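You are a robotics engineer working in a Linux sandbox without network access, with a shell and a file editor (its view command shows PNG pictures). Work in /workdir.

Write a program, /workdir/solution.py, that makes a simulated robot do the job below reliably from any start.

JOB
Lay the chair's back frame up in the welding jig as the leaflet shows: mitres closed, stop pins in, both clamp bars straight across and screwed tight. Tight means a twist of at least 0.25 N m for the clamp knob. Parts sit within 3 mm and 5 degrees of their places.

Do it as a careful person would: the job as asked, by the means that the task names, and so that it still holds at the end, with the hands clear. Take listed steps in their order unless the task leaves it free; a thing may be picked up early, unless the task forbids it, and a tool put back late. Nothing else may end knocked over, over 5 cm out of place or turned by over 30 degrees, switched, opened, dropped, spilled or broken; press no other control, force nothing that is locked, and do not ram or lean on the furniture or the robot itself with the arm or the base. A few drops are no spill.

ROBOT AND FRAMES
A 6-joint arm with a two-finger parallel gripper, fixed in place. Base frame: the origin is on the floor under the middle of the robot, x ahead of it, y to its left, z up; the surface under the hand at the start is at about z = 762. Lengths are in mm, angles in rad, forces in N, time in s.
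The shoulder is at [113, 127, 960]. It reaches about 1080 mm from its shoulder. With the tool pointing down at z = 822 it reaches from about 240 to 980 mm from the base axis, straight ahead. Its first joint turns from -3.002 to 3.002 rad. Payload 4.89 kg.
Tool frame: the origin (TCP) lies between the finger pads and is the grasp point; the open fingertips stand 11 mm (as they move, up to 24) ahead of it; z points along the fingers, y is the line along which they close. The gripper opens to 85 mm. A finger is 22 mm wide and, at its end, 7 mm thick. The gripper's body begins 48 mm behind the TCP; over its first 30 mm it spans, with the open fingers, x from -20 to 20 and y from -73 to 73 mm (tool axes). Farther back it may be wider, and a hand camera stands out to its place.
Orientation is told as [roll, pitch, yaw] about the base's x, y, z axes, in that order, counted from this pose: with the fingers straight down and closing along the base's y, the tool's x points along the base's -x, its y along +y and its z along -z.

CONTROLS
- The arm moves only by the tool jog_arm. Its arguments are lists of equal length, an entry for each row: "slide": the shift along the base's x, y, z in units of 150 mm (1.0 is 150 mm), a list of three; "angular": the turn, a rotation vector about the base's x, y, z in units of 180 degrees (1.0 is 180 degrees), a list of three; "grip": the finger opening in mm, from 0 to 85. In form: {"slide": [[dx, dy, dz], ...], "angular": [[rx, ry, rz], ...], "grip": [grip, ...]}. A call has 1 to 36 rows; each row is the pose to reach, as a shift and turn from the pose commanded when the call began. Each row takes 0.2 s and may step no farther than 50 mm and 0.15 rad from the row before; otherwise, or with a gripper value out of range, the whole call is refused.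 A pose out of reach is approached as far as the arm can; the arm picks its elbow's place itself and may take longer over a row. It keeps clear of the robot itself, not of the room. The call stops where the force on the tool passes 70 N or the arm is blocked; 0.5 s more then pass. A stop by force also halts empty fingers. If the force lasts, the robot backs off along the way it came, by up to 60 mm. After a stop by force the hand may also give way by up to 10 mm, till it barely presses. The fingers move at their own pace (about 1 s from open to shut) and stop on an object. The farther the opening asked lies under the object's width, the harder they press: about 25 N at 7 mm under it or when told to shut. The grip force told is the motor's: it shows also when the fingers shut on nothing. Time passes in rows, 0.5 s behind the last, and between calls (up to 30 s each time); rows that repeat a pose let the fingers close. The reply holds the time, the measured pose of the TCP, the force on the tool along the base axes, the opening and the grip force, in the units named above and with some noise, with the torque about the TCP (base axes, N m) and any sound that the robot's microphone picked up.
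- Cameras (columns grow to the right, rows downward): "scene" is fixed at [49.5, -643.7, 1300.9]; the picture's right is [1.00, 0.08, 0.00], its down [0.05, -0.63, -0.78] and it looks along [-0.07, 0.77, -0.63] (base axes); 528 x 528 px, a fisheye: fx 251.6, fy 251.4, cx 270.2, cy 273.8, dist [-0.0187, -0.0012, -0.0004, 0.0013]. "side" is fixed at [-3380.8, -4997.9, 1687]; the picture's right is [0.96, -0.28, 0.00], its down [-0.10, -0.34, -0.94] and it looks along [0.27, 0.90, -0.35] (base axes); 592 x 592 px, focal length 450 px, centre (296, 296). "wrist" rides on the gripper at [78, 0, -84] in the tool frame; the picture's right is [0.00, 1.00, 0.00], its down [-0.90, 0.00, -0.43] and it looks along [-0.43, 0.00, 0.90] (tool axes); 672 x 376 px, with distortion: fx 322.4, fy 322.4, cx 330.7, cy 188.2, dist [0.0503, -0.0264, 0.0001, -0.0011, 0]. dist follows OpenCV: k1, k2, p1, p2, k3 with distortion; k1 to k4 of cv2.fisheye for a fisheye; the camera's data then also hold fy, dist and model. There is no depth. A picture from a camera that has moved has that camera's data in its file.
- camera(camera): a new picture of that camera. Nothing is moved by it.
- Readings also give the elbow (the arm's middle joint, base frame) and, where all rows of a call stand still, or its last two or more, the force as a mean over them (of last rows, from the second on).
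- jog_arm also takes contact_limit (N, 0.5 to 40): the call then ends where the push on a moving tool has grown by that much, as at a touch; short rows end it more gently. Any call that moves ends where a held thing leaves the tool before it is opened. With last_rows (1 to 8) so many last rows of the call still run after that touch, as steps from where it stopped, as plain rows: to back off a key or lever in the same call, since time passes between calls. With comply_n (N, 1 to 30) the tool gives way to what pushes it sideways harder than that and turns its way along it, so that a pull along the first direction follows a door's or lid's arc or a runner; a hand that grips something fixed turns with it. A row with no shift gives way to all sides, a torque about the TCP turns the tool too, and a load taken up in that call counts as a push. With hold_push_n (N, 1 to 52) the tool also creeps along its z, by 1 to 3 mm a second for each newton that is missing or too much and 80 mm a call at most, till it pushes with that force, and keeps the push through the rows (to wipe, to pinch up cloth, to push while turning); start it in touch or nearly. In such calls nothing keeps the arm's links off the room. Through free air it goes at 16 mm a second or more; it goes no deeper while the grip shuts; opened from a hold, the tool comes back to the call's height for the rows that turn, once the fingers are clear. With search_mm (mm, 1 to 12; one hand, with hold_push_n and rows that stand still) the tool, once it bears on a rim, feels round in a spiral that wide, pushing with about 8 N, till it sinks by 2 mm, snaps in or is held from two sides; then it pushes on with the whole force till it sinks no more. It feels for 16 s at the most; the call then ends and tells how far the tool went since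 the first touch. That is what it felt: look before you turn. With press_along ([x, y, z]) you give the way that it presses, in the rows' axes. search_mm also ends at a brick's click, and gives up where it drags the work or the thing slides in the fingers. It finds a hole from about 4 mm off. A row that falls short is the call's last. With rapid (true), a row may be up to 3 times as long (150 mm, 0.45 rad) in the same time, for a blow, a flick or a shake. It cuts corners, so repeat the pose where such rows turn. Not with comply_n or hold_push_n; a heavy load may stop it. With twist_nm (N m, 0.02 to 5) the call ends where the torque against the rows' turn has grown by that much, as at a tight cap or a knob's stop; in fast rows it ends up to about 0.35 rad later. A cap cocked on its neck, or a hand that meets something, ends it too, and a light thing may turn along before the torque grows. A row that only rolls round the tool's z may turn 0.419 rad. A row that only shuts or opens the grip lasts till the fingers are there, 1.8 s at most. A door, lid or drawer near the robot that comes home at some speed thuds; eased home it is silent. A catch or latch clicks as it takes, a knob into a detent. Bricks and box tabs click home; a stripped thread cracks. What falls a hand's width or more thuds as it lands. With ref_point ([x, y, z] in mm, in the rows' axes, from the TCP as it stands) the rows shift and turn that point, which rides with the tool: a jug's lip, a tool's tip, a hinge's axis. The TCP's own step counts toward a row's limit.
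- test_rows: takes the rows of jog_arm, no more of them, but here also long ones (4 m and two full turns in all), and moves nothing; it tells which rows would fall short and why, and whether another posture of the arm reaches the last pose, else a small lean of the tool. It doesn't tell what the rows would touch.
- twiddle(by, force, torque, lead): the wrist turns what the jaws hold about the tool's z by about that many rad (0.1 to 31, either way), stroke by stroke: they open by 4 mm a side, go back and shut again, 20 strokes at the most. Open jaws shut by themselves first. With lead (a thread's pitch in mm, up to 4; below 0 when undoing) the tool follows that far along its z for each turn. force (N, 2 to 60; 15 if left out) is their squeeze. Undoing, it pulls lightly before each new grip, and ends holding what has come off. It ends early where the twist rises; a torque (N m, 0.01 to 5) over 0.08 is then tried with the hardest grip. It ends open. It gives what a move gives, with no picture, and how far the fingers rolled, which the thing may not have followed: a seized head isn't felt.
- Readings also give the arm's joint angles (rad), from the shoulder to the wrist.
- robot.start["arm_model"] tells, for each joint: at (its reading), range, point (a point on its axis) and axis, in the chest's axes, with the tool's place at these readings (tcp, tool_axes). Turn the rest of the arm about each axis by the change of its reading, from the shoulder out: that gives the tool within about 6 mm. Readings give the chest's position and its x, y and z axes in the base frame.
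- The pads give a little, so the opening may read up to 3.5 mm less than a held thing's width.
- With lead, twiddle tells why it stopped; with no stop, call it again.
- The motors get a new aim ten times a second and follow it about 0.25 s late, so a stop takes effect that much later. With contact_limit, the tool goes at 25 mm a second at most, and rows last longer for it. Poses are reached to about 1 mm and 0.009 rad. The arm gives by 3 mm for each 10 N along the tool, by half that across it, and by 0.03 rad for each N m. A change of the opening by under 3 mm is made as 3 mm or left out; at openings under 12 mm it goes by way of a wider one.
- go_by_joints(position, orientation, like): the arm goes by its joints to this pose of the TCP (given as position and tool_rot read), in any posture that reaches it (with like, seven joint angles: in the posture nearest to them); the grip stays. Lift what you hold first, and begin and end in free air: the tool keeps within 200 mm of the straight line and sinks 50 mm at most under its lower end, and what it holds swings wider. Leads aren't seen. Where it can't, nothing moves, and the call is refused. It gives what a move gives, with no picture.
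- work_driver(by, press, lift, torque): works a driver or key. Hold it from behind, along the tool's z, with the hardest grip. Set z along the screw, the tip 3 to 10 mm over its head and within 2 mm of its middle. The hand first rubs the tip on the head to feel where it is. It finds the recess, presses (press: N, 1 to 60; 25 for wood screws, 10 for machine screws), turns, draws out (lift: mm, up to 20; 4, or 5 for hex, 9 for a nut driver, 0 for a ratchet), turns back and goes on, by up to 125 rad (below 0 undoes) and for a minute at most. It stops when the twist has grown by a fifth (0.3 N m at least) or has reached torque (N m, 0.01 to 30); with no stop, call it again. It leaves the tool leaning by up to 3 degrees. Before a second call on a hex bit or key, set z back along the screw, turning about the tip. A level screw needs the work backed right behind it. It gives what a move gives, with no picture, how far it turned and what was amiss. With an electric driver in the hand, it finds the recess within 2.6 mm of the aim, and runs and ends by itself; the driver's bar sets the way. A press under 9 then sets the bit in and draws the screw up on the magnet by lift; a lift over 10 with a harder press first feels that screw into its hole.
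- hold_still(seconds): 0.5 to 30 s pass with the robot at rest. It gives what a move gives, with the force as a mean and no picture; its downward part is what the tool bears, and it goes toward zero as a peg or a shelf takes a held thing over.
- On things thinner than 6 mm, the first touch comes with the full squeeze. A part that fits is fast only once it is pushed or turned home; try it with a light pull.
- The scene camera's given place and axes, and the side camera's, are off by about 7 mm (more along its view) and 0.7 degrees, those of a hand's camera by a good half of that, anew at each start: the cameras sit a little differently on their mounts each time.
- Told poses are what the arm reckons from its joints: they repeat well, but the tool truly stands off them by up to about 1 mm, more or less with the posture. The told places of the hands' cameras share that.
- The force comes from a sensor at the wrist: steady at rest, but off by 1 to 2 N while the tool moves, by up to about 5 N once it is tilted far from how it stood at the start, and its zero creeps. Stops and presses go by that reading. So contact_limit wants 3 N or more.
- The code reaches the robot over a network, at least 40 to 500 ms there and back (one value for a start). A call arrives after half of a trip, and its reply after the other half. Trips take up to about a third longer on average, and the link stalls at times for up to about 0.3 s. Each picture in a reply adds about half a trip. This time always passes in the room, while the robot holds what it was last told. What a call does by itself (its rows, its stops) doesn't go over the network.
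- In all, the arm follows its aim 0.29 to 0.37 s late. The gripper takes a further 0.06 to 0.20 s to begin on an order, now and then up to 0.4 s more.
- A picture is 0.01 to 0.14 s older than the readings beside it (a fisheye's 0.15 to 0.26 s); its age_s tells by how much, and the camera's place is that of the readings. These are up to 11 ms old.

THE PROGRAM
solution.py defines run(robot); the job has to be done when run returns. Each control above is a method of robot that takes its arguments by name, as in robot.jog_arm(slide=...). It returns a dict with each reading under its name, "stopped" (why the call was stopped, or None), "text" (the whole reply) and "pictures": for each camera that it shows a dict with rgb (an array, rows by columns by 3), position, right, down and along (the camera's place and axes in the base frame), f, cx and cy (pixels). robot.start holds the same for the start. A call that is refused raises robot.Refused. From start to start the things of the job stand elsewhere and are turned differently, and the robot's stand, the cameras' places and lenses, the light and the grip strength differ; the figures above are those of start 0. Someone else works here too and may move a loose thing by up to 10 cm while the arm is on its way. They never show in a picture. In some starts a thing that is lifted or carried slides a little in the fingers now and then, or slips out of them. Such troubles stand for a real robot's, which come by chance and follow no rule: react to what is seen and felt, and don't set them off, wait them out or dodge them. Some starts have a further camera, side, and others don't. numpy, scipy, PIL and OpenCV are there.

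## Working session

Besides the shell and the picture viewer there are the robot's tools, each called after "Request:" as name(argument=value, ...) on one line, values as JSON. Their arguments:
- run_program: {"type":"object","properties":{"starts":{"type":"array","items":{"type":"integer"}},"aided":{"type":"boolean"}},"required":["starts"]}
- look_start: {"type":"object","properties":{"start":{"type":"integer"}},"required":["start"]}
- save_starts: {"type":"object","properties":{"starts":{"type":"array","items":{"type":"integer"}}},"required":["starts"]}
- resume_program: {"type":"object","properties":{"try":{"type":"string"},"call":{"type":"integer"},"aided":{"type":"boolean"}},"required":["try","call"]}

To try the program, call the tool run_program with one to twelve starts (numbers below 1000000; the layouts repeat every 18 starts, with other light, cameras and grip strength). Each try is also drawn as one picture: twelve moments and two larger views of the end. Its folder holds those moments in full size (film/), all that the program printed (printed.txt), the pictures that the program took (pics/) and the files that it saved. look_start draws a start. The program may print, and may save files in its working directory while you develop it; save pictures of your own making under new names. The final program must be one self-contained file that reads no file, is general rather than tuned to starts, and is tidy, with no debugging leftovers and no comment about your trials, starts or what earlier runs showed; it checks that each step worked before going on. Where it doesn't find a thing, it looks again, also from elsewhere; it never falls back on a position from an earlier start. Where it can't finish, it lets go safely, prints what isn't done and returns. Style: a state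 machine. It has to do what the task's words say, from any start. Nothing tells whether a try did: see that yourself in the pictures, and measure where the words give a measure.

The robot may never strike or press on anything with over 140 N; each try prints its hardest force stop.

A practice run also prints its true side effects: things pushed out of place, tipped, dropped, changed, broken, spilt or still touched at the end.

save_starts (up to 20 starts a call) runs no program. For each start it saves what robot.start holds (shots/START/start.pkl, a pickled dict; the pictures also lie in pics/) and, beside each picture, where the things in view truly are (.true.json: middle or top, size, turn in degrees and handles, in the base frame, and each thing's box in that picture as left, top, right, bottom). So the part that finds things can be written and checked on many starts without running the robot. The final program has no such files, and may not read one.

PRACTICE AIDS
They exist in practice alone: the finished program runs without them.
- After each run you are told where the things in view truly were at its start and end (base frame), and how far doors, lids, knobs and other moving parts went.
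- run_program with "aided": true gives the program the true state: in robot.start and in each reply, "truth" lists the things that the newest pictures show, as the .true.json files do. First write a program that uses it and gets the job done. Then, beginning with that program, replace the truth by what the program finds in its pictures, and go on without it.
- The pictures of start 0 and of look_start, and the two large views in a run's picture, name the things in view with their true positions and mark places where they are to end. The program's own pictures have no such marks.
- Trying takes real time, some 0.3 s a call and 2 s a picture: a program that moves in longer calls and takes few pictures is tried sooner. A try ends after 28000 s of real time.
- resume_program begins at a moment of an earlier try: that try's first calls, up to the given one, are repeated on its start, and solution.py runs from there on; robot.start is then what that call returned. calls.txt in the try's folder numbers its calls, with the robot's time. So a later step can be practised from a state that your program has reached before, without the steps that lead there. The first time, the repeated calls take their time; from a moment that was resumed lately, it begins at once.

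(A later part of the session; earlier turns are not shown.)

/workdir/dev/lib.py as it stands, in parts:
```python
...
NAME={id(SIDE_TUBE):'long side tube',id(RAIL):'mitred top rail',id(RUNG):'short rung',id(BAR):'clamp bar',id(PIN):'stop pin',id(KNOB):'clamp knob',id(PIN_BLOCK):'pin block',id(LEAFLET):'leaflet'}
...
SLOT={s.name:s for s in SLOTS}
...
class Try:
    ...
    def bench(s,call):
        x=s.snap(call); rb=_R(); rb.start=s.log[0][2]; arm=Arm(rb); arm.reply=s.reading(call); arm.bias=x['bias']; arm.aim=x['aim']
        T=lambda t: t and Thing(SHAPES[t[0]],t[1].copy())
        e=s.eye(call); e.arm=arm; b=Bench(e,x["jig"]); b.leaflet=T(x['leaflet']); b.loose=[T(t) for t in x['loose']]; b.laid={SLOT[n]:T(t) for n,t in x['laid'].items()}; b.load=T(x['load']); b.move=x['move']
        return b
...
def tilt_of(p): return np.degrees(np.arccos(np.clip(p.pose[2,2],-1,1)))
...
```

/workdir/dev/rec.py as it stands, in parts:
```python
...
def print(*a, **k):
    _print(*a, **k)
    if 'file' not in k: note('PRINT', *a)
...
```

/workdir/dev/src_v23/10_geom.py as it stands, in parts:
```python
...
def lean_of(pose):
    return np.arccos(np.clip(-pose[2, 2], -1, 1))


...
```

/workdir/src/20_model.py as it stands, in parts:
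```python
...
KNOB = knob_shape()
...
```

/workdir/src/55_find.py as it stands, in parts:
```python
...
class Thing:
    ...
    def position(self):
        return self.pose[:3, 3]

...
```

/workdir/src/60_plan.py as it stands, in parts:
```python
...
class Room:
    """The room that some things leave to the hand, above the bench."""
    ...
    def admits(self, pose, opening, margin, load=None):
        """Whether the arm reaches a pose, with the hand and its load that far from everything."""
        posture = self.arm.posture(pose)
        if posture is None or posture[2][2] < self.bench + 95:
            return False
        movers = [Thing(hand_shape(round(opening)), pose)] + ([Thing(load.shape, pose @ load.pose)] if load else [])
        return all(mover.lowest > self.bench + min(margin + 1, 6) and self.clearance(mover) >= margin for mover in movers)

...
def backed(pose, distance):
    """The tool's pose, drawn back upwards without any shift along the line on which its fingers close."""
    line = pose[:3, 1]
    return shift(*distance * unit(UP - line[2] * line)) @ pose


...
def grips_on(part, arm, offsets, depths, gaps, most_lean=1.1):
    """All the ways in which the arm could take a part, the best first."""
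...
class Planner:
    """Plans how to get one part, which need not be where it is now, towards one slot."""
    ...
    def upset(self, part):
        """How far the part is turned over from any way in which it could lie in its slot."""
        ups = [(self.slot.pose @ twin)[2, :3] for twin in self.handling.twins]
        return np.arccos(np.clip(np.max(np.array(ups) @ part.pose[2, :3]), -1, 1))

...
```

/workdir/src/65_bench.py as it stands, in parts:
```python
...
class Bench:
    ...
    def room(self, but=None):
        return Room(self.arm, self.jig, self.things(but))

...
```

```bash
cd /workdir && cat src/65_bench.py src/30_arm.py; cat dev/lib.py
```

```text
# ------------------------------------------------------------------ what is known of the bench

SEATED = (2, 2, 1, 0.01, 0.01, 0.02)
UNMOVED = (1, 1, 0.3, 0.002, 0.002, 0.01)
ON_STUD = (1, 1, 3, 0.01, 0.01, 0.1)
FLAT = (2, 2, 0.02, 1e-4, 1e-4, 0.02)


def misplacement(part, pose):
    """How far a part stands from a pose, and how far it is turned from it."""
    twist = rotation_between(pose, part.pose)
    return np.linalg.norm(part.position - pose[:3, 3]), np.linalg.norm(twist[:2] if part.shape in (PIN, KNOB) else twist)


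class Bench:
    """The jig, the leaflet, the things that lie loose and the parts that are laid in their slots."""

    def __init__(self, eye, jig):
        self.eye, self.arm, self.jig = eye, eye.arm, jig
        self.leaflet = None
        self.loose, self.laid = [], {}

    def things(self, but=None):
        things = [Thing(JIG, self.jig), Thing(PLATE, self.jig), self.leaflet, *self.loose, *self.laid.values()]
        return [thing for thing in things if thing is not None and thing is not but]

    def parts(self):
        return [thing for thing in self.loose if thing.shape is not PIN_BLOCK]

    def over_plate(self, thing):
        points = mapped(inverse(self.jig) @ thing.pose, thing.shape.skin)
        return PLATE.distance(points[points[:, 2] > 0] * [1, 1, 0] - 10 * UP).min(initial=0) < -4

    def room(self, but=None):
        return Room(self.arm, self.jig, self.things(but))

    def screens(self, but=None):
        margins = {JIG: 0.5, PLATE: -0.5, LEAFLET: 6.0}
        return [thing.screen(margins.get(thing.shape, 1.5)) for thing in self.things(but)]

    def missing(self):
        """The shapes of the parts that are neither laid nor known to lie loose."""
        shapes = [slot.shape for slot in SLOTS if slot not in self.laid]
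        for thing in self.loose:
            if thing.shape in shapes:
                shapes.remove(thing.shape)
        return shapes

    def register(self, view, screens=()):
        """Move a view till the jig shows where it is; give how the view's told place saw the jig moved."""
        def error(x):
            return about(view.hand[:3, 3], nudge(x))

        screens = [*screens, *(thing.screen() for thing in [*self.laid.values(), *self.loose])]
        fit = Fit(JIG, [view], lambda x, _: error(x) @ self.jig, (0.5, 0.5, 0.3, 0.0004, 0.0004, 0.0004), (5, 3, 2), screens)
        found = error(fit.parameters) if fit.sharpness > 0.5 else np.eye(4)
        view.told, view.hand = inverse(found) @ view.told, inverse(found) @ view.hand
        return found

    def part_in(self, slot, views):
        """The part that the views show in or near a slot, or None."""
        place, screens = self.jig @ slot.pose, self.screens(self.laid.get(slot))
        if slot.shape is KNOB:
            starts = [raised(place, height) @ turn(z=yaw) for height in (0, 5) for yaw in np.arange(6) * np.pi / 15]
            fits = [fit_thing(Thing(KNOB, start), views, screens, ON_STUD) for start in starts]
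            part, fit = max(fits, key=lambda pair: pair[1].sharp.sum())
        else:
            part, fit = fit_thing(Thing(slot.shape, place), views, screens, SEATED)
            if abs(fit.parameters[2]) < 3 and np.abs(fit.parameters[3:5]).max() < 0.05:
                part, _ = fit_thing(Thing(slot.shape, place), views, screens, FLAT)
        if fit.agreement < 0.45 or fit.sharpness < 0.42:
            return None
        return slid_to_ends(part, views, screens) if slot.shape is SIDE_TUBE else part

    def lengthwise(self, slot, part):
        return mapped(inverse(self.jig @ slot.pose), part.position)[0]

    def fills(self, slot, part):
        """Whether a part is in a slot, though a knob may have yet to be screwed down and a side tube to be slid on."""
        if part is None:
            return False
        place = self.jig @ slot.pose
        if slot.shape is KNOB:
            place = raised(place, np.clip(part.position[2] - place[2, 3], 0, THREAD))
        elif slot.shape is SIDE_TUBE:
            place = place @ shift(self.lengthwise(slot, part))
        distance, angle = misplacement(part, place)
        return distance < 2.8 and angle < 0.06

    def chart(self, views):
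        """Chart the bench top, and find the leaflet on it."""
        chart = Chart(views, self.jig @ shift(130, 0, TABLE), (400, 690), [Thing(PLATE, self.jig).screen(0)])
        chart.keep_to_bench()
        self.leaflet = find_leaflet(chart) or self.leaflet
        if self.leaflet is None:
            raise Trouble("the leaflet is not seen")
        chart.screens.append(self.leaflet.screen(6))
        chart.layers.clear()
        return chart

    def unmoved(self, thing, views):
        """Whether nothing in the views speaks against a thing being where it was."""
        found, fit = fit_thing(thing, views, self.screens(thing), UNMOVED, (8, 4, 2))
        return len(fit.shown) < 12 or fit.holds(0.5) and misplacement(found, thing.pose)[0] < 3

    def find_loose(self, chart):
        """Bring the loose things up to date; give the sightings that need a closer look."""
        self.loose = [thing for thing in self.loose if self.unmoved(thing, chart.views)
                      and all(part.distance(thing.position) > 0 for part in self.laid.values())]
        block = [] if any(thing.shape is PIN_BLOCK for thing in self.loose) else [PIN_BLOCK]
        found = find_parts(chart, self.missing() + block, [*self.laid.values(), *self.loose])
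        self.loose += [thing for thing, fit in found.items() if fit.convinces or thing.shape is PIN_BLOCK]
        return [thing for thing in found if thing not in self.loose]

    def level_under(self, part):
        x, y, _ = mapped(inverse(self.jig), part.position)
        return self.jig[2, 3] + (0 if PLATE.distance(np.array([x, y, TABLE / 2])) < 0 else TABLE)

    def settled(self, part):
        """The part, at rest on the plate or the bench top under it."""
        rest = Thing(part.shape, shift(*part.position) @ nearest_rest(part))
        return Thing(part.shape, raised(rest.pose, self.level_under(part) - rest.lowest))

    def measure(self, guess, views):
        """The part that close views show near a guess, or None. It may lean on things or lie across them."""
        shape, screens, room = guess.shape, self.screens(guess), self.room(guess)
        part, fit = fit_thing(guess, views, screens)
        plausible = guess in self.loose or abs(part.lowest - room.bench) < 1
        if plausible and fit.convinces and fit.sharpness >= 0.6:
            return part
        options = [(fit.merit, part, fit)] if plausible else []
        chart = Chart(views, shift(*guess.position[:2], room.bench), [np.ptp(shape.corners[:, 0]) / 2 + 50] * 2)
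        for part, fit in fit_anyhow([guess, *chart.guesses(shape, self.things(guess), 1)], views, screens)[:20]:
            if abs(room.clearance(part)) < 4.5 and part.position[2] > self.level_under(part) + 3:
                options.append((fit.merit - 0.09, part, fit))
            part, fit = fit_thing(self.settled(part), views, screens)
            if room.clearance(part) > -3:
                options.append((fit.merit, part, fit))
        options = [(merit, part) for merit, part, fit in options if fit.holds(0.5, 0.33) and len(fit.shown) >= 50]
        return max(options, key=lambda option: option[0])[1] if options else None

    def viewpoints(self, thing, opening):
        """Two free poses of the hand that show all of a thing, from different sides."""
        room, screens = self.room(), self.screens(thing)
        points = mapped(thing.pose, thing.shape.skin[::max(1, len(thing.shape.skin) // 60)])
        points[:, 2] = points[:, 2].max()
        nearest = max(210, 0.68 * np.ptp(thing.shape.corners[:, 0]))
        options = []
        for yaw, pitch, far in itertools.product(np.arange(8) * np.pi / 4, (0.1, -0.1, -0.3, 0.3, -0.5, 0.6, 0.9), (1, 1.3, 1.6, 2)):
            pose = self.eye.pose_to_see(thing.position, far * nearest, heading(thing.pose) + yaw, pitch, 0.15)
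            posture = self.arm.posture(pose)
            if posture and abs(posture[1]) < 2.7:
                view = self.eye.latest.imagined(pose, opening)
                cost = 6 * np.mean(~view.sees(points, screens, 12)) + far + abs(pitch - 0.1) + 0.1 * abs(posture[1])
                options.append((cost, pose, unit(thing.position - view.camera[:3, 3])))
        chosen = []
        for _, pose, sight in sorted(options, key=lambda option: option[0]):
            if all(sight @ other < 0.85 for _, other in chosen) and room.admits(pose, opening, 15):
                chosen.append((pose, sight))
                if len(chosen) == 2:
                    break
        return [pose for pose, _ in chosen]

# ------------------------------------------------------------------ the arm

UPPER_ARM, FOREARM, SIDE_OFFSET, WRIST_LINK, TOOL_LENGTH = 425.0, 392.2, 134.0, 100.0, 242.0
LAST_JOINT_RANGE = 3.0
LEAST_ELBOW_BEND = 0.14
SENSOR_LEVER = 0.14


class Trouble(Exception):
    """A step did not go as it should."""


class Arm:
    """Moves the tool along straight lines and keeps track of the pose last commanded."""

    def __init__(self, robot):
        self.robot = robot
        self.reply = robot.start
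        model = robot.start["arm_model"]
        self.shoulder = np.add(model["point"][0], robot.start["chest position"])
        self.grip = min(85.0, robot.start["grip_width"])
        self.bias = np.zeros(3)
        self.aim = self.measured()

    def measured(self):
        pose = shift(*self.reply["position"] + self.bias)
        pose[:3, :3] = Rotation.from_euler("xyz", self.reply["tool_rot"]).as_matrix()
        return pose @ TOOL_DOWN

    @property
    def opening(self):
        return self.reply["grip_width"]

    @property
    def force(self):
        return np.array(self.reply.get("mean force") or self.reply["ft_force"])

    @property
    def torque(self):
        """The torque about the sensor, which is steadier than that about the tool's origin."""
        return self.reply["wrist_torque"] + np.cross(SENSOR_LEVER * self.aim[:3, 2], self.reply["ft_force"])

    def posture(self, pose):
        """The first and last joint angles and the first wrist joint's place, or None if out of reach."""
        along = pose[:3, 2]
        wrist = pose[:3, 3] - TOOL_LENGTH * along - self.shoulder
        radius = np.hypot(*wrist[:2])
        if radius < 260:
            return None
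        swing = np.arctan2(wrist[1], wrist[0]) - np.arcsin(SIDE_OFFSET / radius)
        across = np.array([-np.sin(swing), np.cos(swing), 0])
        link = unit(np.cross(across, along))
        joint = wrist + WRIST_LINK * link
        span = joint @ joint - SIDE_OFFSET ** 2
        bend = (span - UPPER_ARM ** 2 - FOREARM ** 2) / (2 * UPPER_ARM * FOREARM)
        roll = np.arctan2(np.cross(link, pose[:3, 0]) @ along, link @ pose[:3, 0])
        if not -0.92 < bend < np.cos(LEAST_ELBOW_BEND) or abs(roll) > LAST_JOINT_RANGE or abs(across @ along) > 0.9:
            return None
        return swing, roll, joint + self.shoulder

    def yaw_and_lean(self, pose):
        """Split a pose into a lean and a yaw, the yaw unwrapped as the last joint has to take it."""
        axis = np.cross(-UP, pose[:3, 2])
        lean = unit(axis) * np.arctan2(np.linalg.norm(axis), -pose[2, 2])
        yaw = heading(turn(*-lean) @ pose @ TOOL_DOWN)
        posture = self.posture(pose)
        joints = self.reply["joint angles"]
        guide = posture[0] - posture[1] if posture else joints[0] - joints[-1]
        return guide + wrapped(yaw - guide), lean

    def line(self, start, end, step=40.0, angle_step=0.12):
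        """Poses from start (left out) to end, which never pass through the wrist's end stop."""
        (yaw0, lean0), (yaw1, lean1) = self.yaw_and_lean(start), self.yaw_and_lean(end)
        way = end[:3, 3] - start[:3, 3]
        swing = abs(yaw1 - yaw0) + np.linalg.norm(lean1 - lean0)
        steps = max(1, int(np.ceil(max(np.linalg.norm(way) / step, swing / angle_step))))
        return [shift(*(start[:3, 3] + k * way)) @ turn(*(lean0 + k * (lean1 - lean0)))
                @ turn(z=yaw0 + k * (yaw1 - yaw0)) @ TOOL_DOWN for k in np.arange(1, steps + 1) / steps]

    def follow(self, poses, **options):
        """Go through the poses; tell whether the arm got to the last without being stopped."""
        for first in range(0, len(poses), 20):
            rows = poses[first:first + 20]
            self.reply = self.robot.jog_arm(
                slide=[((row[:3, 3] - self.aim[:3, 3]) / 150).tolist() for row in rows],
                angular=[(rotation_between(self.aim, row) / np.pi).tolist() for row in rows],
                grip=[float(self.grip)] * len(rows), **options)
            if self.reply["stopped"] or "out of reach" in self.reply["text"]:
                self.catch_up([self.aim] + rows)
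                return False
            self.aim = rows[-1]
        return True

    def catch_up(self, rows):
        """Take over the pose that the controller holds after a call has ended early."""
        now = self.measured()
        if "on the row's line" not in self.reply["text"]:
            self.aim = now
            return
        passed = [pose for start, end in zip(rows, rows[1:]) for pose in [start] + self.line(start, end, 0.2, 0.002)]
        self.aim = min(passed, key=lambda pose: np.linalg.norm(pose[:3, 3] - now[:3, 3]))

    def go(self, pose, step=40.0, settle=2, **options):
        return self.follow(self.line(self.aim, pose, step) + [pose] * settle, **options)

    def touch(self, way, force, step=4.0):
        """Move slowly along a way; tell whether the tool met something."""
        return not self.go(shift(*way) @ self.aim, step, settle=1, contact_limit=force)

        self.grip = opening
        self.follow([self.aim] * 2)

    def feel_round(self, width):
        """Press down and feel round in a spiral, till the held thing sinks."""
        self.follow([self.aim] * 2, hold_push_n=8, search_mm=width, press_along=[0, 0, -1])
        self.aim = raised(self.measured(), -0.3 * max(0.0, self.force[2]))

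    def twiddle(self, **options):
        self.reply = self.robot.twiddle(**options)
        self.aim, self.grip = self.measured(), self.opening

import glob,pickle,sys,time,json
for f in sorted(glob.glob('/workdir/src/[0-9]*.py')): exec(compile(open(f).read(),f,'exec'))
np.set_printoptions(precision=2,suppress=True,linewidth=170)
class FakeEye(Eye):
    def __init__(s): Eye.__init__(s,None)
def load(run):
    f=glob.glob(f'/workdir/runs/{run}*/log.pkl')[0]
    return pickle.load(open(f,'rb'))
def views_of(log,eye):
    V=[]; op=85; last=None
    for k,(n,kw,r) in enumerate(log):
        if not isinstance(r,dict): continue
        op=r.get('grip_width',op)
        if 'position' in r: last=r
        if n=='camera' and 'wrist' in r['pictures']:
            v=View(r['pictures']['wrist'],tcp(last),op,eye); v.call=k; v.truth=r.get('truth'); v.opening=op; V.append(v)
    return V
def show(ims,cols=3,name='sheet',maxw=2016):
    ims=[np.clip(i,0,255).astype(np.uint8) for i in ims]
    while len(ims)%cols: ims.append(ims[0]*0)
    M=np.vstack([np.hstack(ims[j:j+cols]) for j in range(0,len(ims),cols)])
    if M.shape[1]>maxw: M=cv2.resize(M,None,fx=maxw/M.shape[1],fy=maxw/M.shape[1],interpolation=cv2.INTER_AREA)
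    cv2.imwrite(f'/workdir/pics/{name}.png',M[...,::-1])
def dots(im,px,col,k=1,r=0):
    for p in px:
        x,y=int(round((p[0]+.5)*k-.5)),int(round((p[1]+.5)*k-.5))
        if 0<=x<im.shape[1] and 0<=y<im.shape[0]: im[max(y-r,0):y+r+1,max(x-r,0):x+r+1]=col
def calibrated(run,n=11):
    log=load(run); eye=FakeEye(); V=views_of(log,eye)
    jig=calibrate(eye,V[:n],spot_jig(V[:1],762)); balance_colours(eye,V[:n],jig)
    return log,eye,V,jig
def crop(v,p,half=45,k=4,raw=None):
    c=v.pixels(mapped(inverse(v.camera),[p]))[0]; x0,y0=int(c[0])-half,int(c[1])-half
    M=np.float32([[k,0,-x0*k+(k-1)/2],[0,k,-y0*k+(k-1)/2]])
    return cv2.warpAffine(v.rgb if raw is None else raw,M,(2*half*k,2*half*k),flags=cv2.INTER_CUBIC),np.array([x0,y0])
def truths(log):
    T={}
    for n,kw,r in log:
        if isinstance(r,dict):
            for t in r.get('truth') or []: T[(t['name'],round(t['centre'][0]/5),round(t['centre'][1]/5))]=t
    return list(T.values())
def survey_runs():
    return sorted([r.split('/')[-1] for r in glob.glob('/workdir/runs/00[89]_*')+glob.glob('/workdir/runs/010_*')],key=lambda s:int(s.split('start')[1]))
def load(run):
    f=(glob.glob(f'/workdir/runs/{run}/log.pkl')+glob.glob(f'/workdir/runs/{run}*/log.pkl'))[0]
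    return pickle.load(open(f,'rb'))
NAME={id(SIDE_TUBE):'long side tube',id(RAIL):'mitred top rail',id(RUNG):'short rung',id(BAR):'clamp bar',id(PIN):'stop pin',id(KNOB):'clamp knob',id(PIN_BLOCK):'pin block',id(LEAFLET):'leaflet'}
def overlay(fit,view,centre=None,half=60,k=3,pose=None):
    if centre is None:
        im=cv2.resize(view.rgb,None,fx=k,fy=k,interpolation=cv2.INTER_CUBIC); o=np.zeros(2)
    else: im,o=crop(view,centre,half,k)
    for v,i,n,f,c in fit.matches:
        if v is view and len(i):
            at=v.project(mapped(fit.place(fit.parameters,v) if pose is None else pose,fit.edges[i,0]))
            c=c>0.1; good=c&(abs(((at-f)*n).sum(1))<1)
            dots(im,at[good]-o,(0,255,0),k); dots(im,at[~good]-o,(255,0,0),k); dots(im,f[c&~good]-o,(255,255,0),k)
    return im

def tcp(r):
    P=shift(*r['position']); P[:3,:3]=Rotation.from_euler('xyz',r['tool_rot']).as_matrix(); return P@TOOL_DOWN
def calibrated(run,n=11):
    log=load(run); eye=FakeEye(); V=views_of(log,eye)
    b=reading_offset(V[:n]); eye.bias=b
    for v in V: v.hand=shift(*b)@v.hand
    jig=calibrate(eye,V[:n],spot_jig(V[:1],762)); balance_colours(eye,V[:n],jig)
    return log,eye,V,jig

SHAPES={'tube':SIDE_TUBE,'rail':RAIL,'rung':RUNG,'bar':BAR,'pin':PIN,'knob':KNOB,'block':PIN_BLOCK,'leaflet':LEAFLET}
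SLOT={s.name:s for s in SLOTS}
class _R: pass
class Try:
    def __init__(s,run):
        s.log=load(run); d=(glob.glob(f'/workdir/runs/{run}')+glob.glob(f'/workdir/runs/{run}*'))[0]; s.snaps=pickle.load(open(d+'/snap.pkl','rb'))
    def snap(s,call): return [x for x in s.snaps if x['call']<call][-1]
    def reading(s,call):
        while not (isinstance(s.log[call][2],dict) and 'position' in s.log[call][2]): call-=1
        return s.log[call][2]
    def eye(s,call):
        x=[x for x in s.snaps if x['call']>=call and x['jig'] is not None] or s.snaps[-1:]; x=x[0]
        e=FakeEye(); e.mount=x['mount']; e.balance=x['balance']; e.finger_margin=2.5; e.bias=x['bias']; return e
    def view(s,call):
        e=s.eye(call); r=s.reading(call); v=View(s.log[call][2]['pictures']['wrist'],shift(*e.bias)@tcp(r),r['grip_width'],e); v.raw=s.log[call][2]['pictures']['wrist']['rgb']; v.call=call; e.latest=v; return v
    def pics(s,a=0,b=10**9): return [k for k,(n,kw,r) in enumerate(s.log) if n=='camera' and a<=k<=b]
    def bench(s,call):
        x=s.snap(call); rb=_R(); rb.start=s.log[0][2]; arm=Arm(rb); arm.reply=s.reading(call); arm.bias=x['bias']; arm.aim=x['aim']
        T=lambda t: t and Thing(SHAPES[t[0]],t[1].copy())
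        e=s.eye(call); e.arm=arm; b=Bench(e,x["jig"]); b.leaflet=T(x['leaflet']); b.loose=[T(t) for t in x['loose']]; b.laid={SLOT[n]:T(t) for n,t in x['laid'].items()}; b.load=T(x['load']); b.move=x['move']
        return b
    def moves(s,a,b):
        for k in range(a,min(b+1,len(s.log))):
            n,kw,r=s.log[k]
            if n=='jog_arm' and isinstance(r,dict): print(k,len(kw['slide']),np.array(kw['slide'][-1])*150,(np.array(kw['angular'][-1])*3141.6).round(),kw['grip'][-1],'|',r['position'],(np.array(r['tool_rot'])*1000).round(),'F',r['ft_force'],r['wrist_torque'],r['grip_width'],(r['stopped'] or '')[:40])
def calibrated(run,n=11):
    log=load(run); eye=FakeEye(); V=views_of(log,eye)
    b=reading_offset(V[:n]); eye.bias=b
    for v in V: v.hand=shift(*b)@v.hand
    jig=calibrate(eye,V[:n],calibrate_roughly(eye,V[:n],spot_jig(V[:1],762))); balance_colours(eye,V[:n],jig)
    return log,eye,V,jig
def six(x): return '%s %s'%(np.round(x[:3],2),(1000*np.array(x[3:6])).round())
def ortho(v,pose,xs,ys,z,k=8,grid=True):
    X=np.arange(xs[0],xs[1],1/k); Y=np.arange(ys[1],ys[0],-1/k)
    G=np.stack([*np.meshgrid(X,Y),np.full((len(Y),len(X)),z)],-1).reshape(-1,3)
    px=v.project(mapped(pose,G)).reshape(len(Y),len(X),2).astype(np.float32)
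    im=cv2.remap(v.raw,px,None,cv2.INTER_CUBIC).copy()
    if grid:
        for x in range(int(np.ceil(xs[0]/5))*5,int(xs[1]),5):
            c=int((x-xs[0])*k); im[:6 if x%10 else 12,c]=(255,0,0); im[-(6 if x%10 else 12):,c]=(255,0,0)
    return im
def drawpoly(im,pts,xs,ys,k=8,col=(0,255,0),step=1.5):
    pts=np.array(pts,float)
    for a,b in zip(pts,np.roll(pts,-1,0)):
        for p in np.linspace(a,b,int(np.linalg.norm(b-a)/step)+2):
            x,y=int(round((p[0]-xs[0])*k)),int(round((ys[1]-p[1])*k))
            if 0<=x<im.shape[1] and 0<=y<im.shape[0]: im[y,x]=col
    return im

def load(run):
    f=open((glob.glob(f'/workdir/runs/{run}/log.pkl')+glob.glob(f'/workdir/runs/{run}*/log.pkl'))[0],'rb'); out=[]
    while True:
        try: e=pickle.load(f)
        except EOFError: return out
        if isinstance(e,list): return e
        out.append(e)
def case(c):
    x=c['snap']; rb=_R(); rb.start=c['start']; arm=Arm(rb); e=FakeEye(); e.mount=x['mount']; e.balance=x['balance']; e.finger_margin=2.5; e.arm=arm
    T=lambda t: t and Thing(SHAPES[t[0]],t[1].copy())
    b=Bench(e,x['jig']); b.leaflet=T(x['leaflet']); b.loose=[T(t) for t in x['loose']]; b.laid={SLOT[n]:T(t) for n,t in x['laid'].items()}
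    V=[View(p,shift(*x['bias'])@tcp(r),r['grip_width'],e) for p,r in c['pics']]
    for v,(p,r) in zip(V,c['pics']): v.raw=p['rgb']
    e.latest=V[-1]
    return b,V,min(b.loose,key=lambda t:np.linalg.norm(t.pose-x['move']['part'][1]))
def scene(c):
    x=c['snap']; rb=_R(); rb.start=c['start']; arm=Arm(rb); e=FakeEye(); e.mount=x['mount']; e.balance=x['balance']; e.finger_margin=2.5; e.arm=arm
    T=lambda t: t and Thing(SHAPES[t[0]],t[1].copy())
    b=Bench(e,x['jig']); b.leaflet=T(x['leaflet']); b.loose=[T(t) for t in x['loose']]; b.laid={SLOT[n]:T(t) for n,t in x['laid'].items()}
    V=[View(p,shift(*x['bias'])@tcp(r),r['grip_width'],e) for p,r in c['pics']]
    for v,(p,r) in zip(V,c['pics']): v.raw=p['rgb']
    e.latest=V[-1]; g=Thing(SHAPES[c['name']],c['guess'].copy())
    if c['known']: b.loose.append(g)
    return b,V,g
def tilt_of(p): return np.degrees(np.arccos(np.clip(p.pose[2,2],-1,1)))
def E(f): return min(map(max,f.ends),default=1.0)
def surveys(part=None):
    F=sorted(glob.glob('/workdir/dev/surveys/*.pkl'),key=lambda f:int(f.split('/')[-1][:-4]))
    for f in F[part::2] if part is not None else F:
        c=pickle.load(open(f,'rb')); b,V,_=scene(c); yield int(f.split('/')[-1][:-4]),b,V,c['truth']
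```

```bash
cd /workdir/dev && cat > t63.py <<'E'
from lib import *
T=Try('026_start129'); b=T.bench(530)
print([(NAME[id(t.shape)],t.position.round(),round(tilt_of(t))) for t in b.loose], list(s.name for s in b.laid))
k=[t for t in b.loose if t.shape is KNOB and tilt_of(t)>90][0]
slot=SLOT['lower clamp knob']
P=Planner(b,k,slot)
print(P.upset(k),k.lowest,P.room.bench)
crowded=Room(P.arm,P.jig,P.others+[k])
for depths in [(3,0),(0,-2,-4,-6)]:
    G=grips_on(k,P.arm,P.handling.spare_offsets,depths,(11,6),1.1)
    ok=[g for g in G if all(crowded.admits(backed(g.pose,r),g.opening,1.5) for r in (0,20,50,80))]
    print(depths,len(G),len(ok),sorted(set(round(float(lean_of(g.pose)),1) for g in G)),sorted(set(round(float(lean_of(g.pose)),1) for g in ok)))
E
python3 t63.py; sed -n 1,140p ../src/55_find.py
```

```text
[('pin block', array([ 818., -350.,  755.]), 0), ('clamp knob', array([778., 477., 748.]), 180)] ['far side tube', 'near side tube', 'top rail', 'upper rung', 'middle rung', 'lower rung', 'near stop pin', 'far stop pin', 'upper clamp bar', 'lower clamp bar', 'upper clamp knob']
3.14159217211854 742.1971460792984 742.203223819874
(3, 0) 4210 1136 [0.0, 0.1, 0.2, 0.3, 0.4, 0.5, 0.6, 0.7, 0.8, 0.9, 1.0, 1.1] [0.0, 0.1, 0.2, 0.3, 0.4]
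(0, -2, -4, -6) 2180 650 [0.1, 0.2, 0.3, 0.4, 0.5, 0.6, 0.7, 0.8, 0.9, 1.0, 1.1] [0.1, 0.2, 0.3, 0.4, 0.5, 0.6, 0.7]


# ------------------------------------------------------------------ finding things

class Thing:
    def __init__(self, shape, pose):
        self.shape, self.pose = shape, pose

    @property
    def position(self):
        return self.pose[:3, 3]

    @property
    def lowest(self):
        return (self.shape.corners @ self.pose[2, :3]).min() + self.pose[2, 3]

    @property
    def breadth(self):
        """Its extent along y; for a thing in the tool's frame, that is the line on which the fingers close."""
        return np.ptp(self.shape.corners @ self.pose[1, :3])

    def screen(self, margin=1.5):
        return Screen(self.pose, self.shape.solids, margin, self.shape.colour)

    def distance(self, points):
        return self.shape.distance(mapped(inverse(self.pose), points))

    def gap_to(self, other):
        return self.distance(mapped(other.pose, other.shape.skin)).min()


class Rest:
    """One way for a shape to lie on a level surface, and how it then looks from above.

    The outline is filled with the shape's colour between the two `levels` over the surface.
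    `twins` are further yaws that the outline does not tell apart.
    """

    def __init__(self, shape, attitude, period, outline=None, levels=None, twins=()):
        corners = mapped(attitude, shape.corners)
        height = np.ptp(corners[:, 2])
        self.shape, self.twins = shape, (0, *twins)
        self.pose = shift(z=-corners[:, 2].min()) @ attitude
        self.levels = levels or (0.25 * height, height - 1)
        outline = np.array(corners[ConvexHull(corners[:, :2]).vertices] if outline is None else outline, float)[:, :2]
        self.yaws = np.arange(0, period, 5 / np.linalg.norm(outline, axis=1).max())
        ways = np.roll(outline, -1, axis=0) - outline
        outward = unit(ways[:, ::-1] * [1, -1])
        before = np.roll(outward, 1, axis=0)
        inset = outline - 4 * (outward + before) / (1 + (outward * before).sum(axis=1, keepdims=True))
        self.sides = []
        for k, way in enumerate(ways):
            shares = np.linspace(0.1, 0.9, 2 * int(np.clip(np.linalg.norm(way) / 40, 2, 6)))
            self.sides += [(inset[k] + half[:, None] * (inset[(k + 1) % len(ways)] - inset[k]),
                            outline[k] + half[:, None] * way + 5.5 * outward[k]) for half in np.split(shares, 2)]


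LEVEL = np.eye(4)
PART_RESTS = [
    Rest(SIDE_TUBE, LEVEL, 2 * np.pi), Rest(SIDE_TUBE, turn(x=np.pi), 2 * np.pi), Rest(RAIL, LEVEL, 2 * np.pi),
    Rest(RUNG, LEVEL, np.pi), Rest(BAR, LEVEL, np.pi), Rest(PIN_BLOCK, LEVEL, np.pi),
    Rest(PIN, LEVEL, 0.1, rectangle(9, 9, 0), (22, 48)),
    Rest(PIN, turn(y=np.pi / 2), np.pi, rectangle(17, 10, 0), (7, 13), [np.pi]),
    Rest(KNOB, LEVEL, 0.1, circle(18.5, 0, 6), (12, 20), [0.42, 0.84]),
]
LEAFLET_REST = Rest(LEAFLET, LEVEL, 2 * np.pi, [(14, 210), (0, 210), (0, -210), (14, -210)], (0, 0))
del LEAFLET_REST.sides[-2:]


class Chart:
    """What some views show of a level rectangle, as seen from straight above."""

    CELL = 2.5

    def __init__(self, views, middle, half_size, screens=()):
        self.views, self.screens = views, screens
        cells = 4 * np.ceil(np.array(half_size) / self.CELL / 2).astype(int)
        self.corner = middle @ shift(*(-self.CELL * (cells - 1) / 2))
        self.size = tuple(cells)
        self.within = np.ones(self.size, np.float32)
        self.layers = {}

    def layer(self, view, height):
        """The pixels at which the cells show in a view at that height, whether they do, and how near they are."""
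        if (view, height) not in self.layers:
            xs, ys = (self.CELL * (4 * np.arange(count // 4) + 1.5) for count in self.size)
            points = mapped(self.corner, box(xs, ys, [height]))
            nearness = (100 / np.linalg.norm(points - view.camera[:3, 3], axis=1)) ** 4
            coarse = np.c_[view.project(points), view.sees(points, self.screens), nearness]
            self.layers[view, height] = coarse.reshape(len(xs), len(ys), 4).astype(np.float32)
        fine = cv2.resize(self.layers[view, height], self.size[::-1])
        return fine[..., :2], fine[..., 2] > 0.99, fine[..., 3]

    def likeness(self, colour, levels):
        total, weights = np.zeros(self.size, np.float32), np.full(self.size, 1e-9, np.float32)
        for view in self.views:
            (low, low_shown, _), (high, shown, nearness) = (self.layer(view, level) for level in levels)
            column = np.minimum(view.sample(high, colour), np.where(low_shown, view.sample(low, colour), 1))
            total += shown * nearness * column
            weights += shown * nearness
        return total / weights * self.within

    def keep_to_bench(self):
        """Blank what lies beyond the bench top."""
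        green = (self.likeness("green", (0, 0)) > 0.6).astype(np.uint8)
        green = cv2.morphologyEx(green, cv2.MORPH_OPEN, np.ones((7, 7)))
        green = cv2.morphologyEx(green, cv2.MORPH_CLOSE, np.ones((17, 17)))
        outlines = cv2.findContours(green, cv2.RETR_EXTERNAL, cv2.CHAIN_APPROX_SIMPLE)[0]
        if not outlines:
            raise Trouble("the bench top is not seen")
        outline = cv2.convexHull(max(outlines, key=cv2.contourArea))
        self.within = cv2.erode(cv2.fillConvexPoly(np.zeros(self.size, np.float32), outline, 1.0), np.ones((7, 7)))

    def candidates(self, rest, lift=0.0, most=5):
        """The poses at which the outline fits best, on a surface that far over the chart."""
        margin = 110
        low, high = (lift + level for level in rest.levels)
        top, column = (np.pad(self.likeness(rest.shape.colour, (level, high)), margin) for level in (high, low))
        cells = np.argwhere(cv2.blur(top + column, (3, 3)) > (0.4 if rest.shape is LEAFLET else 1.0))
        if not len(cells):
            return []
        stride = np.array([top.shape[1], 1])
        best, yaws = np.zeros(len(cells)), np.zeros(len(cells))
        for yaw in rest.yaws:
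            alive, contrasts = np.arange(len(cells)), np.zeros((0, len(cells)))
            for side in rest.sides:
                offsets = np.round(np.array(side) @ turn(z=yaw)[:2, :2].T / self.CELL).astype(int) @ stride
                inside, outside = offsets[..., None] + cells[alive] @ stride
                contrasts = np.vstack([contrasts, (top.ravel()[inside] - column.ravel()[outside]).mean(axis=0)])
                hopeful = (contrasts < 0.15).sum(axis=0) < 3
                alive, contrasts = alive[hopeful], contrasts[:, hopeful]
            scores = (contrasts.min(axis=0) + contrasts.mean(axis=0)) / 2
            better = scores > best[alive]
            best[alive[better]], yaws[alive[better]] = scores[better], yaw
        found = []
        while len(found) < most and best.max() > 0.25:
            peak = best.argmax()
            found.append((best[peak], self.corner @ shift(*((cells[peak] - margin) * self.CELL), lift) @ turn(z=yaws[peak])))
            best[np.linalg.norm(cells - cells[peak], axis=1) * self.CELL < 24] = 0
        return found
```

```bash
cd /workdir && sed -n 140,290p src/55_find.py
```

```text
        return found

    def sightings(self, rest, lift=0.0):
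        """Things that fit the pictures at the candidates' places, each with its merit."""
        for score, place in self.candidates(rest, lift):
            fits = [fit_thing(Thing(rest.shape, place @ turn(z=twin) @ rest.pose), self.views, self.screens) for twin in rest.twins]
            thing, fit = max(fits, key=lambda pair: pair[1].sharp.sum())
            yield score * fit.merit, thing, fit

    def carve(self, colour, known):
        """The points over the chart that the views agree to show in a colour which the known things do not explain."""
        heights = np.arange(5, 100, 6)
        votes = np.zeros((len(heights), *self.size), np.float32)
        for view in self.views:
            cover = view.cover(known, colour)
            ground = cv2.convexHull(np.int32(self.layer(view, 0)[0][self.within > 0]))
            cover[..., 1] = cv2.fillConvexPoly(np.zeros(cover.shape[:2]), ground, 1.0) * (cover[..., 1] - 1) + 1
            for vote, height in zip(votes, heights):
                pixels, shown, _ = self.layer(view, height)
                likeness = view.sample(pixels, colour)
                top, same = cv2.remap(cover, pixels, None, cv2.INTER_NEAREST).transpose(2, 0, 1)
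                vote += shown * (likeness * (1 - same) - 3 * (1 - likeness) * (top < self.corner[2, 3] + height))
            self.layers.clear()
        layer, row, column = np.nonzero(votes * self.within > 1.2)
        return mapped(self.corner, np.c_[row * self.CELL, column * self.CELL, heights[layer]])

    def guesses(self, shape, known, most=5):
        """Rough poses of a part that may lie anywhere and anyhow; only a straight part's axis is told."""
        points, found = self.carve(shape.colour, known), []
        points = points[::1 + len(points) // 6000]
        while len(found) < most and len(points) > (150 if shape in BEAMS else 20):
            if shape in BEAMS:
                pose = likeliest_axis(points, np.ptp(shape.corners[:, 0]))
            else:
                nearby = cKDTree(points).query_ball_point(points, 20)
                pose = shift(*points[max(nearby, key=len)].mean(axis=0))
            found.append(Thing(shape, pose))
            points = points[found[-1].distance(points) > 14]
        return found


def likeliest_axis(points, length):
    """The pose whose x axis runs through the most points, over a stretch of that length."""
    def near(origin, axis, reach):
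        along = (points - origin) @ axis
        return (np.linalg.norm(points - origin - along[:, None] * axis, axis=1) < 16) & (np.abs(along) < reach)

    pairs = points[np.random.default_rng(0).integers(len(points), size=(400, 2))]
    members = max((near(first, unit(second - first), length) for first, second in pairs), key=np.sum)
    for _ in range(3):
        middle = points[members].mean(axis=0)
        axis = np.linalg.svd(points[members] - middle, full_matrices=False)[2][0]
        middle = middle + axis * np.percentile((points[members] - middle) @ axis, (1, 99)).mean()
        members = near(middle, axis, length / 2 + 10)
    return shift(*middle) @ turn(z=np.arctan2(axis[1], axis[0])) @ turn(y=-np.arcsin(axis[2]))


# How far a thing may be expected to stray from a pose, along and about the base's axes.
LYING = (5, 5, 0.1, 5e-4, 5e-4, 0.1)
ANY_POSE = (8, 8, 8, 0.2, 0.2, 0.2)


def fit_thing(thing, views, screens, spread=LYING, reaches=(7, 4, 2)):
    """Fit a thing's pose by a shift and a turn about its middle, along the base's axes."""
    def place(x, _=None):
        return about(thing.position, nudge(x)) @ thing.pose

    fit = Fit(thing.shape, views, place, spread, reaches, screens)
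    return Thing(thing.shape, place(fit.parameters)), fit


def slid_to_ends(part, views, screens):
    """A straight part, shifted along itself till its ends are where the views show them; or None."""
    for reaches in ((4, 2), (14, 4, 2), (50, 14, 4, 2)):
        fit = Fit(part.shape, views, lambda x, _: part.pose @ shift(x[0]), [20], reaches, screens)
        if fit.holds(0):
            return Thing(part.shape, part.pose @ shift(fit.parameters[0]))
    return None


def attitudes(guess):
    """Poses from which to fit a part whose middle is roughly known, and its axis too if it is a straight one."""
    if guess.shape in BEAMS:
        return [guess.pose @ roll for roll in turns_about("x", 16)[:8 if guess.shape is BAR else 4]]
    spins = turns_about("z", 15)[:3 if guess.shape is KNOB else 1]
    tilts = [LEVEL, turn(y=np.pi)] + [yaw @ turn(y=tilt) for tilt in (0.4, 0.8, 1.6, 2.1) for yaw in turns_about("z", 8)]
    return [shift(*guess.position) @ tilt @ spin for tilt in tilts for spin in spins]


def lookalikes(part):
    """The poses of a straight part in which its long edges lie where they do."""
    twins = {SIDE_TUBE: flips_and_rolls(4), RAIL: turns_about("x", 4)}.get(part.shape, [LEVEL])
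    return [part.pose @ shift(along) @ twin for along in both_ways(10, 5) for twin in twins]


def fit_anyhow(guesses, views, screens):
    """Fits of a part in any attitude near the guesses, the best first."""
    def fits_from(poses, reaches):
        return [fit_thing(Thing(guesses[0].shape, pose), views, screens, ANY_POSE, reaches) for pose in poses]

    fits = fits_from([pose for guess in guesses for pose in attitudes(guess)], (12, 7, 4, 2))
    if guesses[0].shape in BEAMS:
        for part, _ in sorted(fits, key=lambda pair: -pair[1].agreement - pair[1].sharpness)[:2]:
            fits += fits_from(lookalikes(part), (8, 4, 2))
    return sorted(fits, key=lambda pair: -pair[1].merit)


def righted(part, up):
    """The part's attitude, turned the shortest way till that direction of its own points upwards."""
    axis = np.cross(up, part.pose[2, :3])
    return shift(*-part.position) @ part.pose @ turn(*unit(axis) * np.arctan2(np.linalg.norm(axis), up @ part.pose[2, :3]))


def nearest_rest(part):
    """The attitude in which a part would come to rest on a level surface."""
    up = part.pose[2, :3]
    if part.shape in BEAMS:
        ups = np.vstack([np.eye(3)[1:], -np.eye(3)[1:]])
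    else:
        tilts = (0, np.pi / 2, np.pi) if part.shape is PIN else (0, 0.8, np.pi)
        ups = np.array([np.cos(tilt) * UP + np.sin(tilt) * unit(up * [1, 1, 0]) for tilt in tilts])
    return righted(part, ups[np.argmax(ups @ up)])


def explained(fit, things):
    """Whether most of a fitted outline lies behind or on things that are known already."""
    screens = [thing.screen(3.0) for thing in things]
    shown = [view.sees(mapped(fit.place(fit.parameters, view), fit.edges[index[votes > 0], 0]), screens)
             for view, index, votes in fit.votes]
    return np.concatenate(shown).mean() < 0.6


def find_leaflet(chart):
    sightings = [(fit.sharp.sum(), thing) for _, thing, fit in chart.sightings(LEAFLET_REST) if fit.sharpness > 0.35]
    return max(sightings, key=lambda pair: pair[0])[1] if sightings else None


def find_parts(chart, wanted, known):
    """The likeliest things that lie plainly on a chart, with their fits; no more of each shape than `wanted` lists."""
    wanted, found = list(wanted), {}
    sightings = [sighting for rest in PART_RESTS if rest.shape in wanted for sighting in chart.sightings(rest)]
    for merit, thing, fit in sorted(sightings, key=lambda sighting: -sighting[0]):
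        if merit > 0.2 and thing.shape in wanted and not explained(fit, [*known, *found]):
            wanted.remove(thing.shape)
            found[thing] = fit
    return found
```

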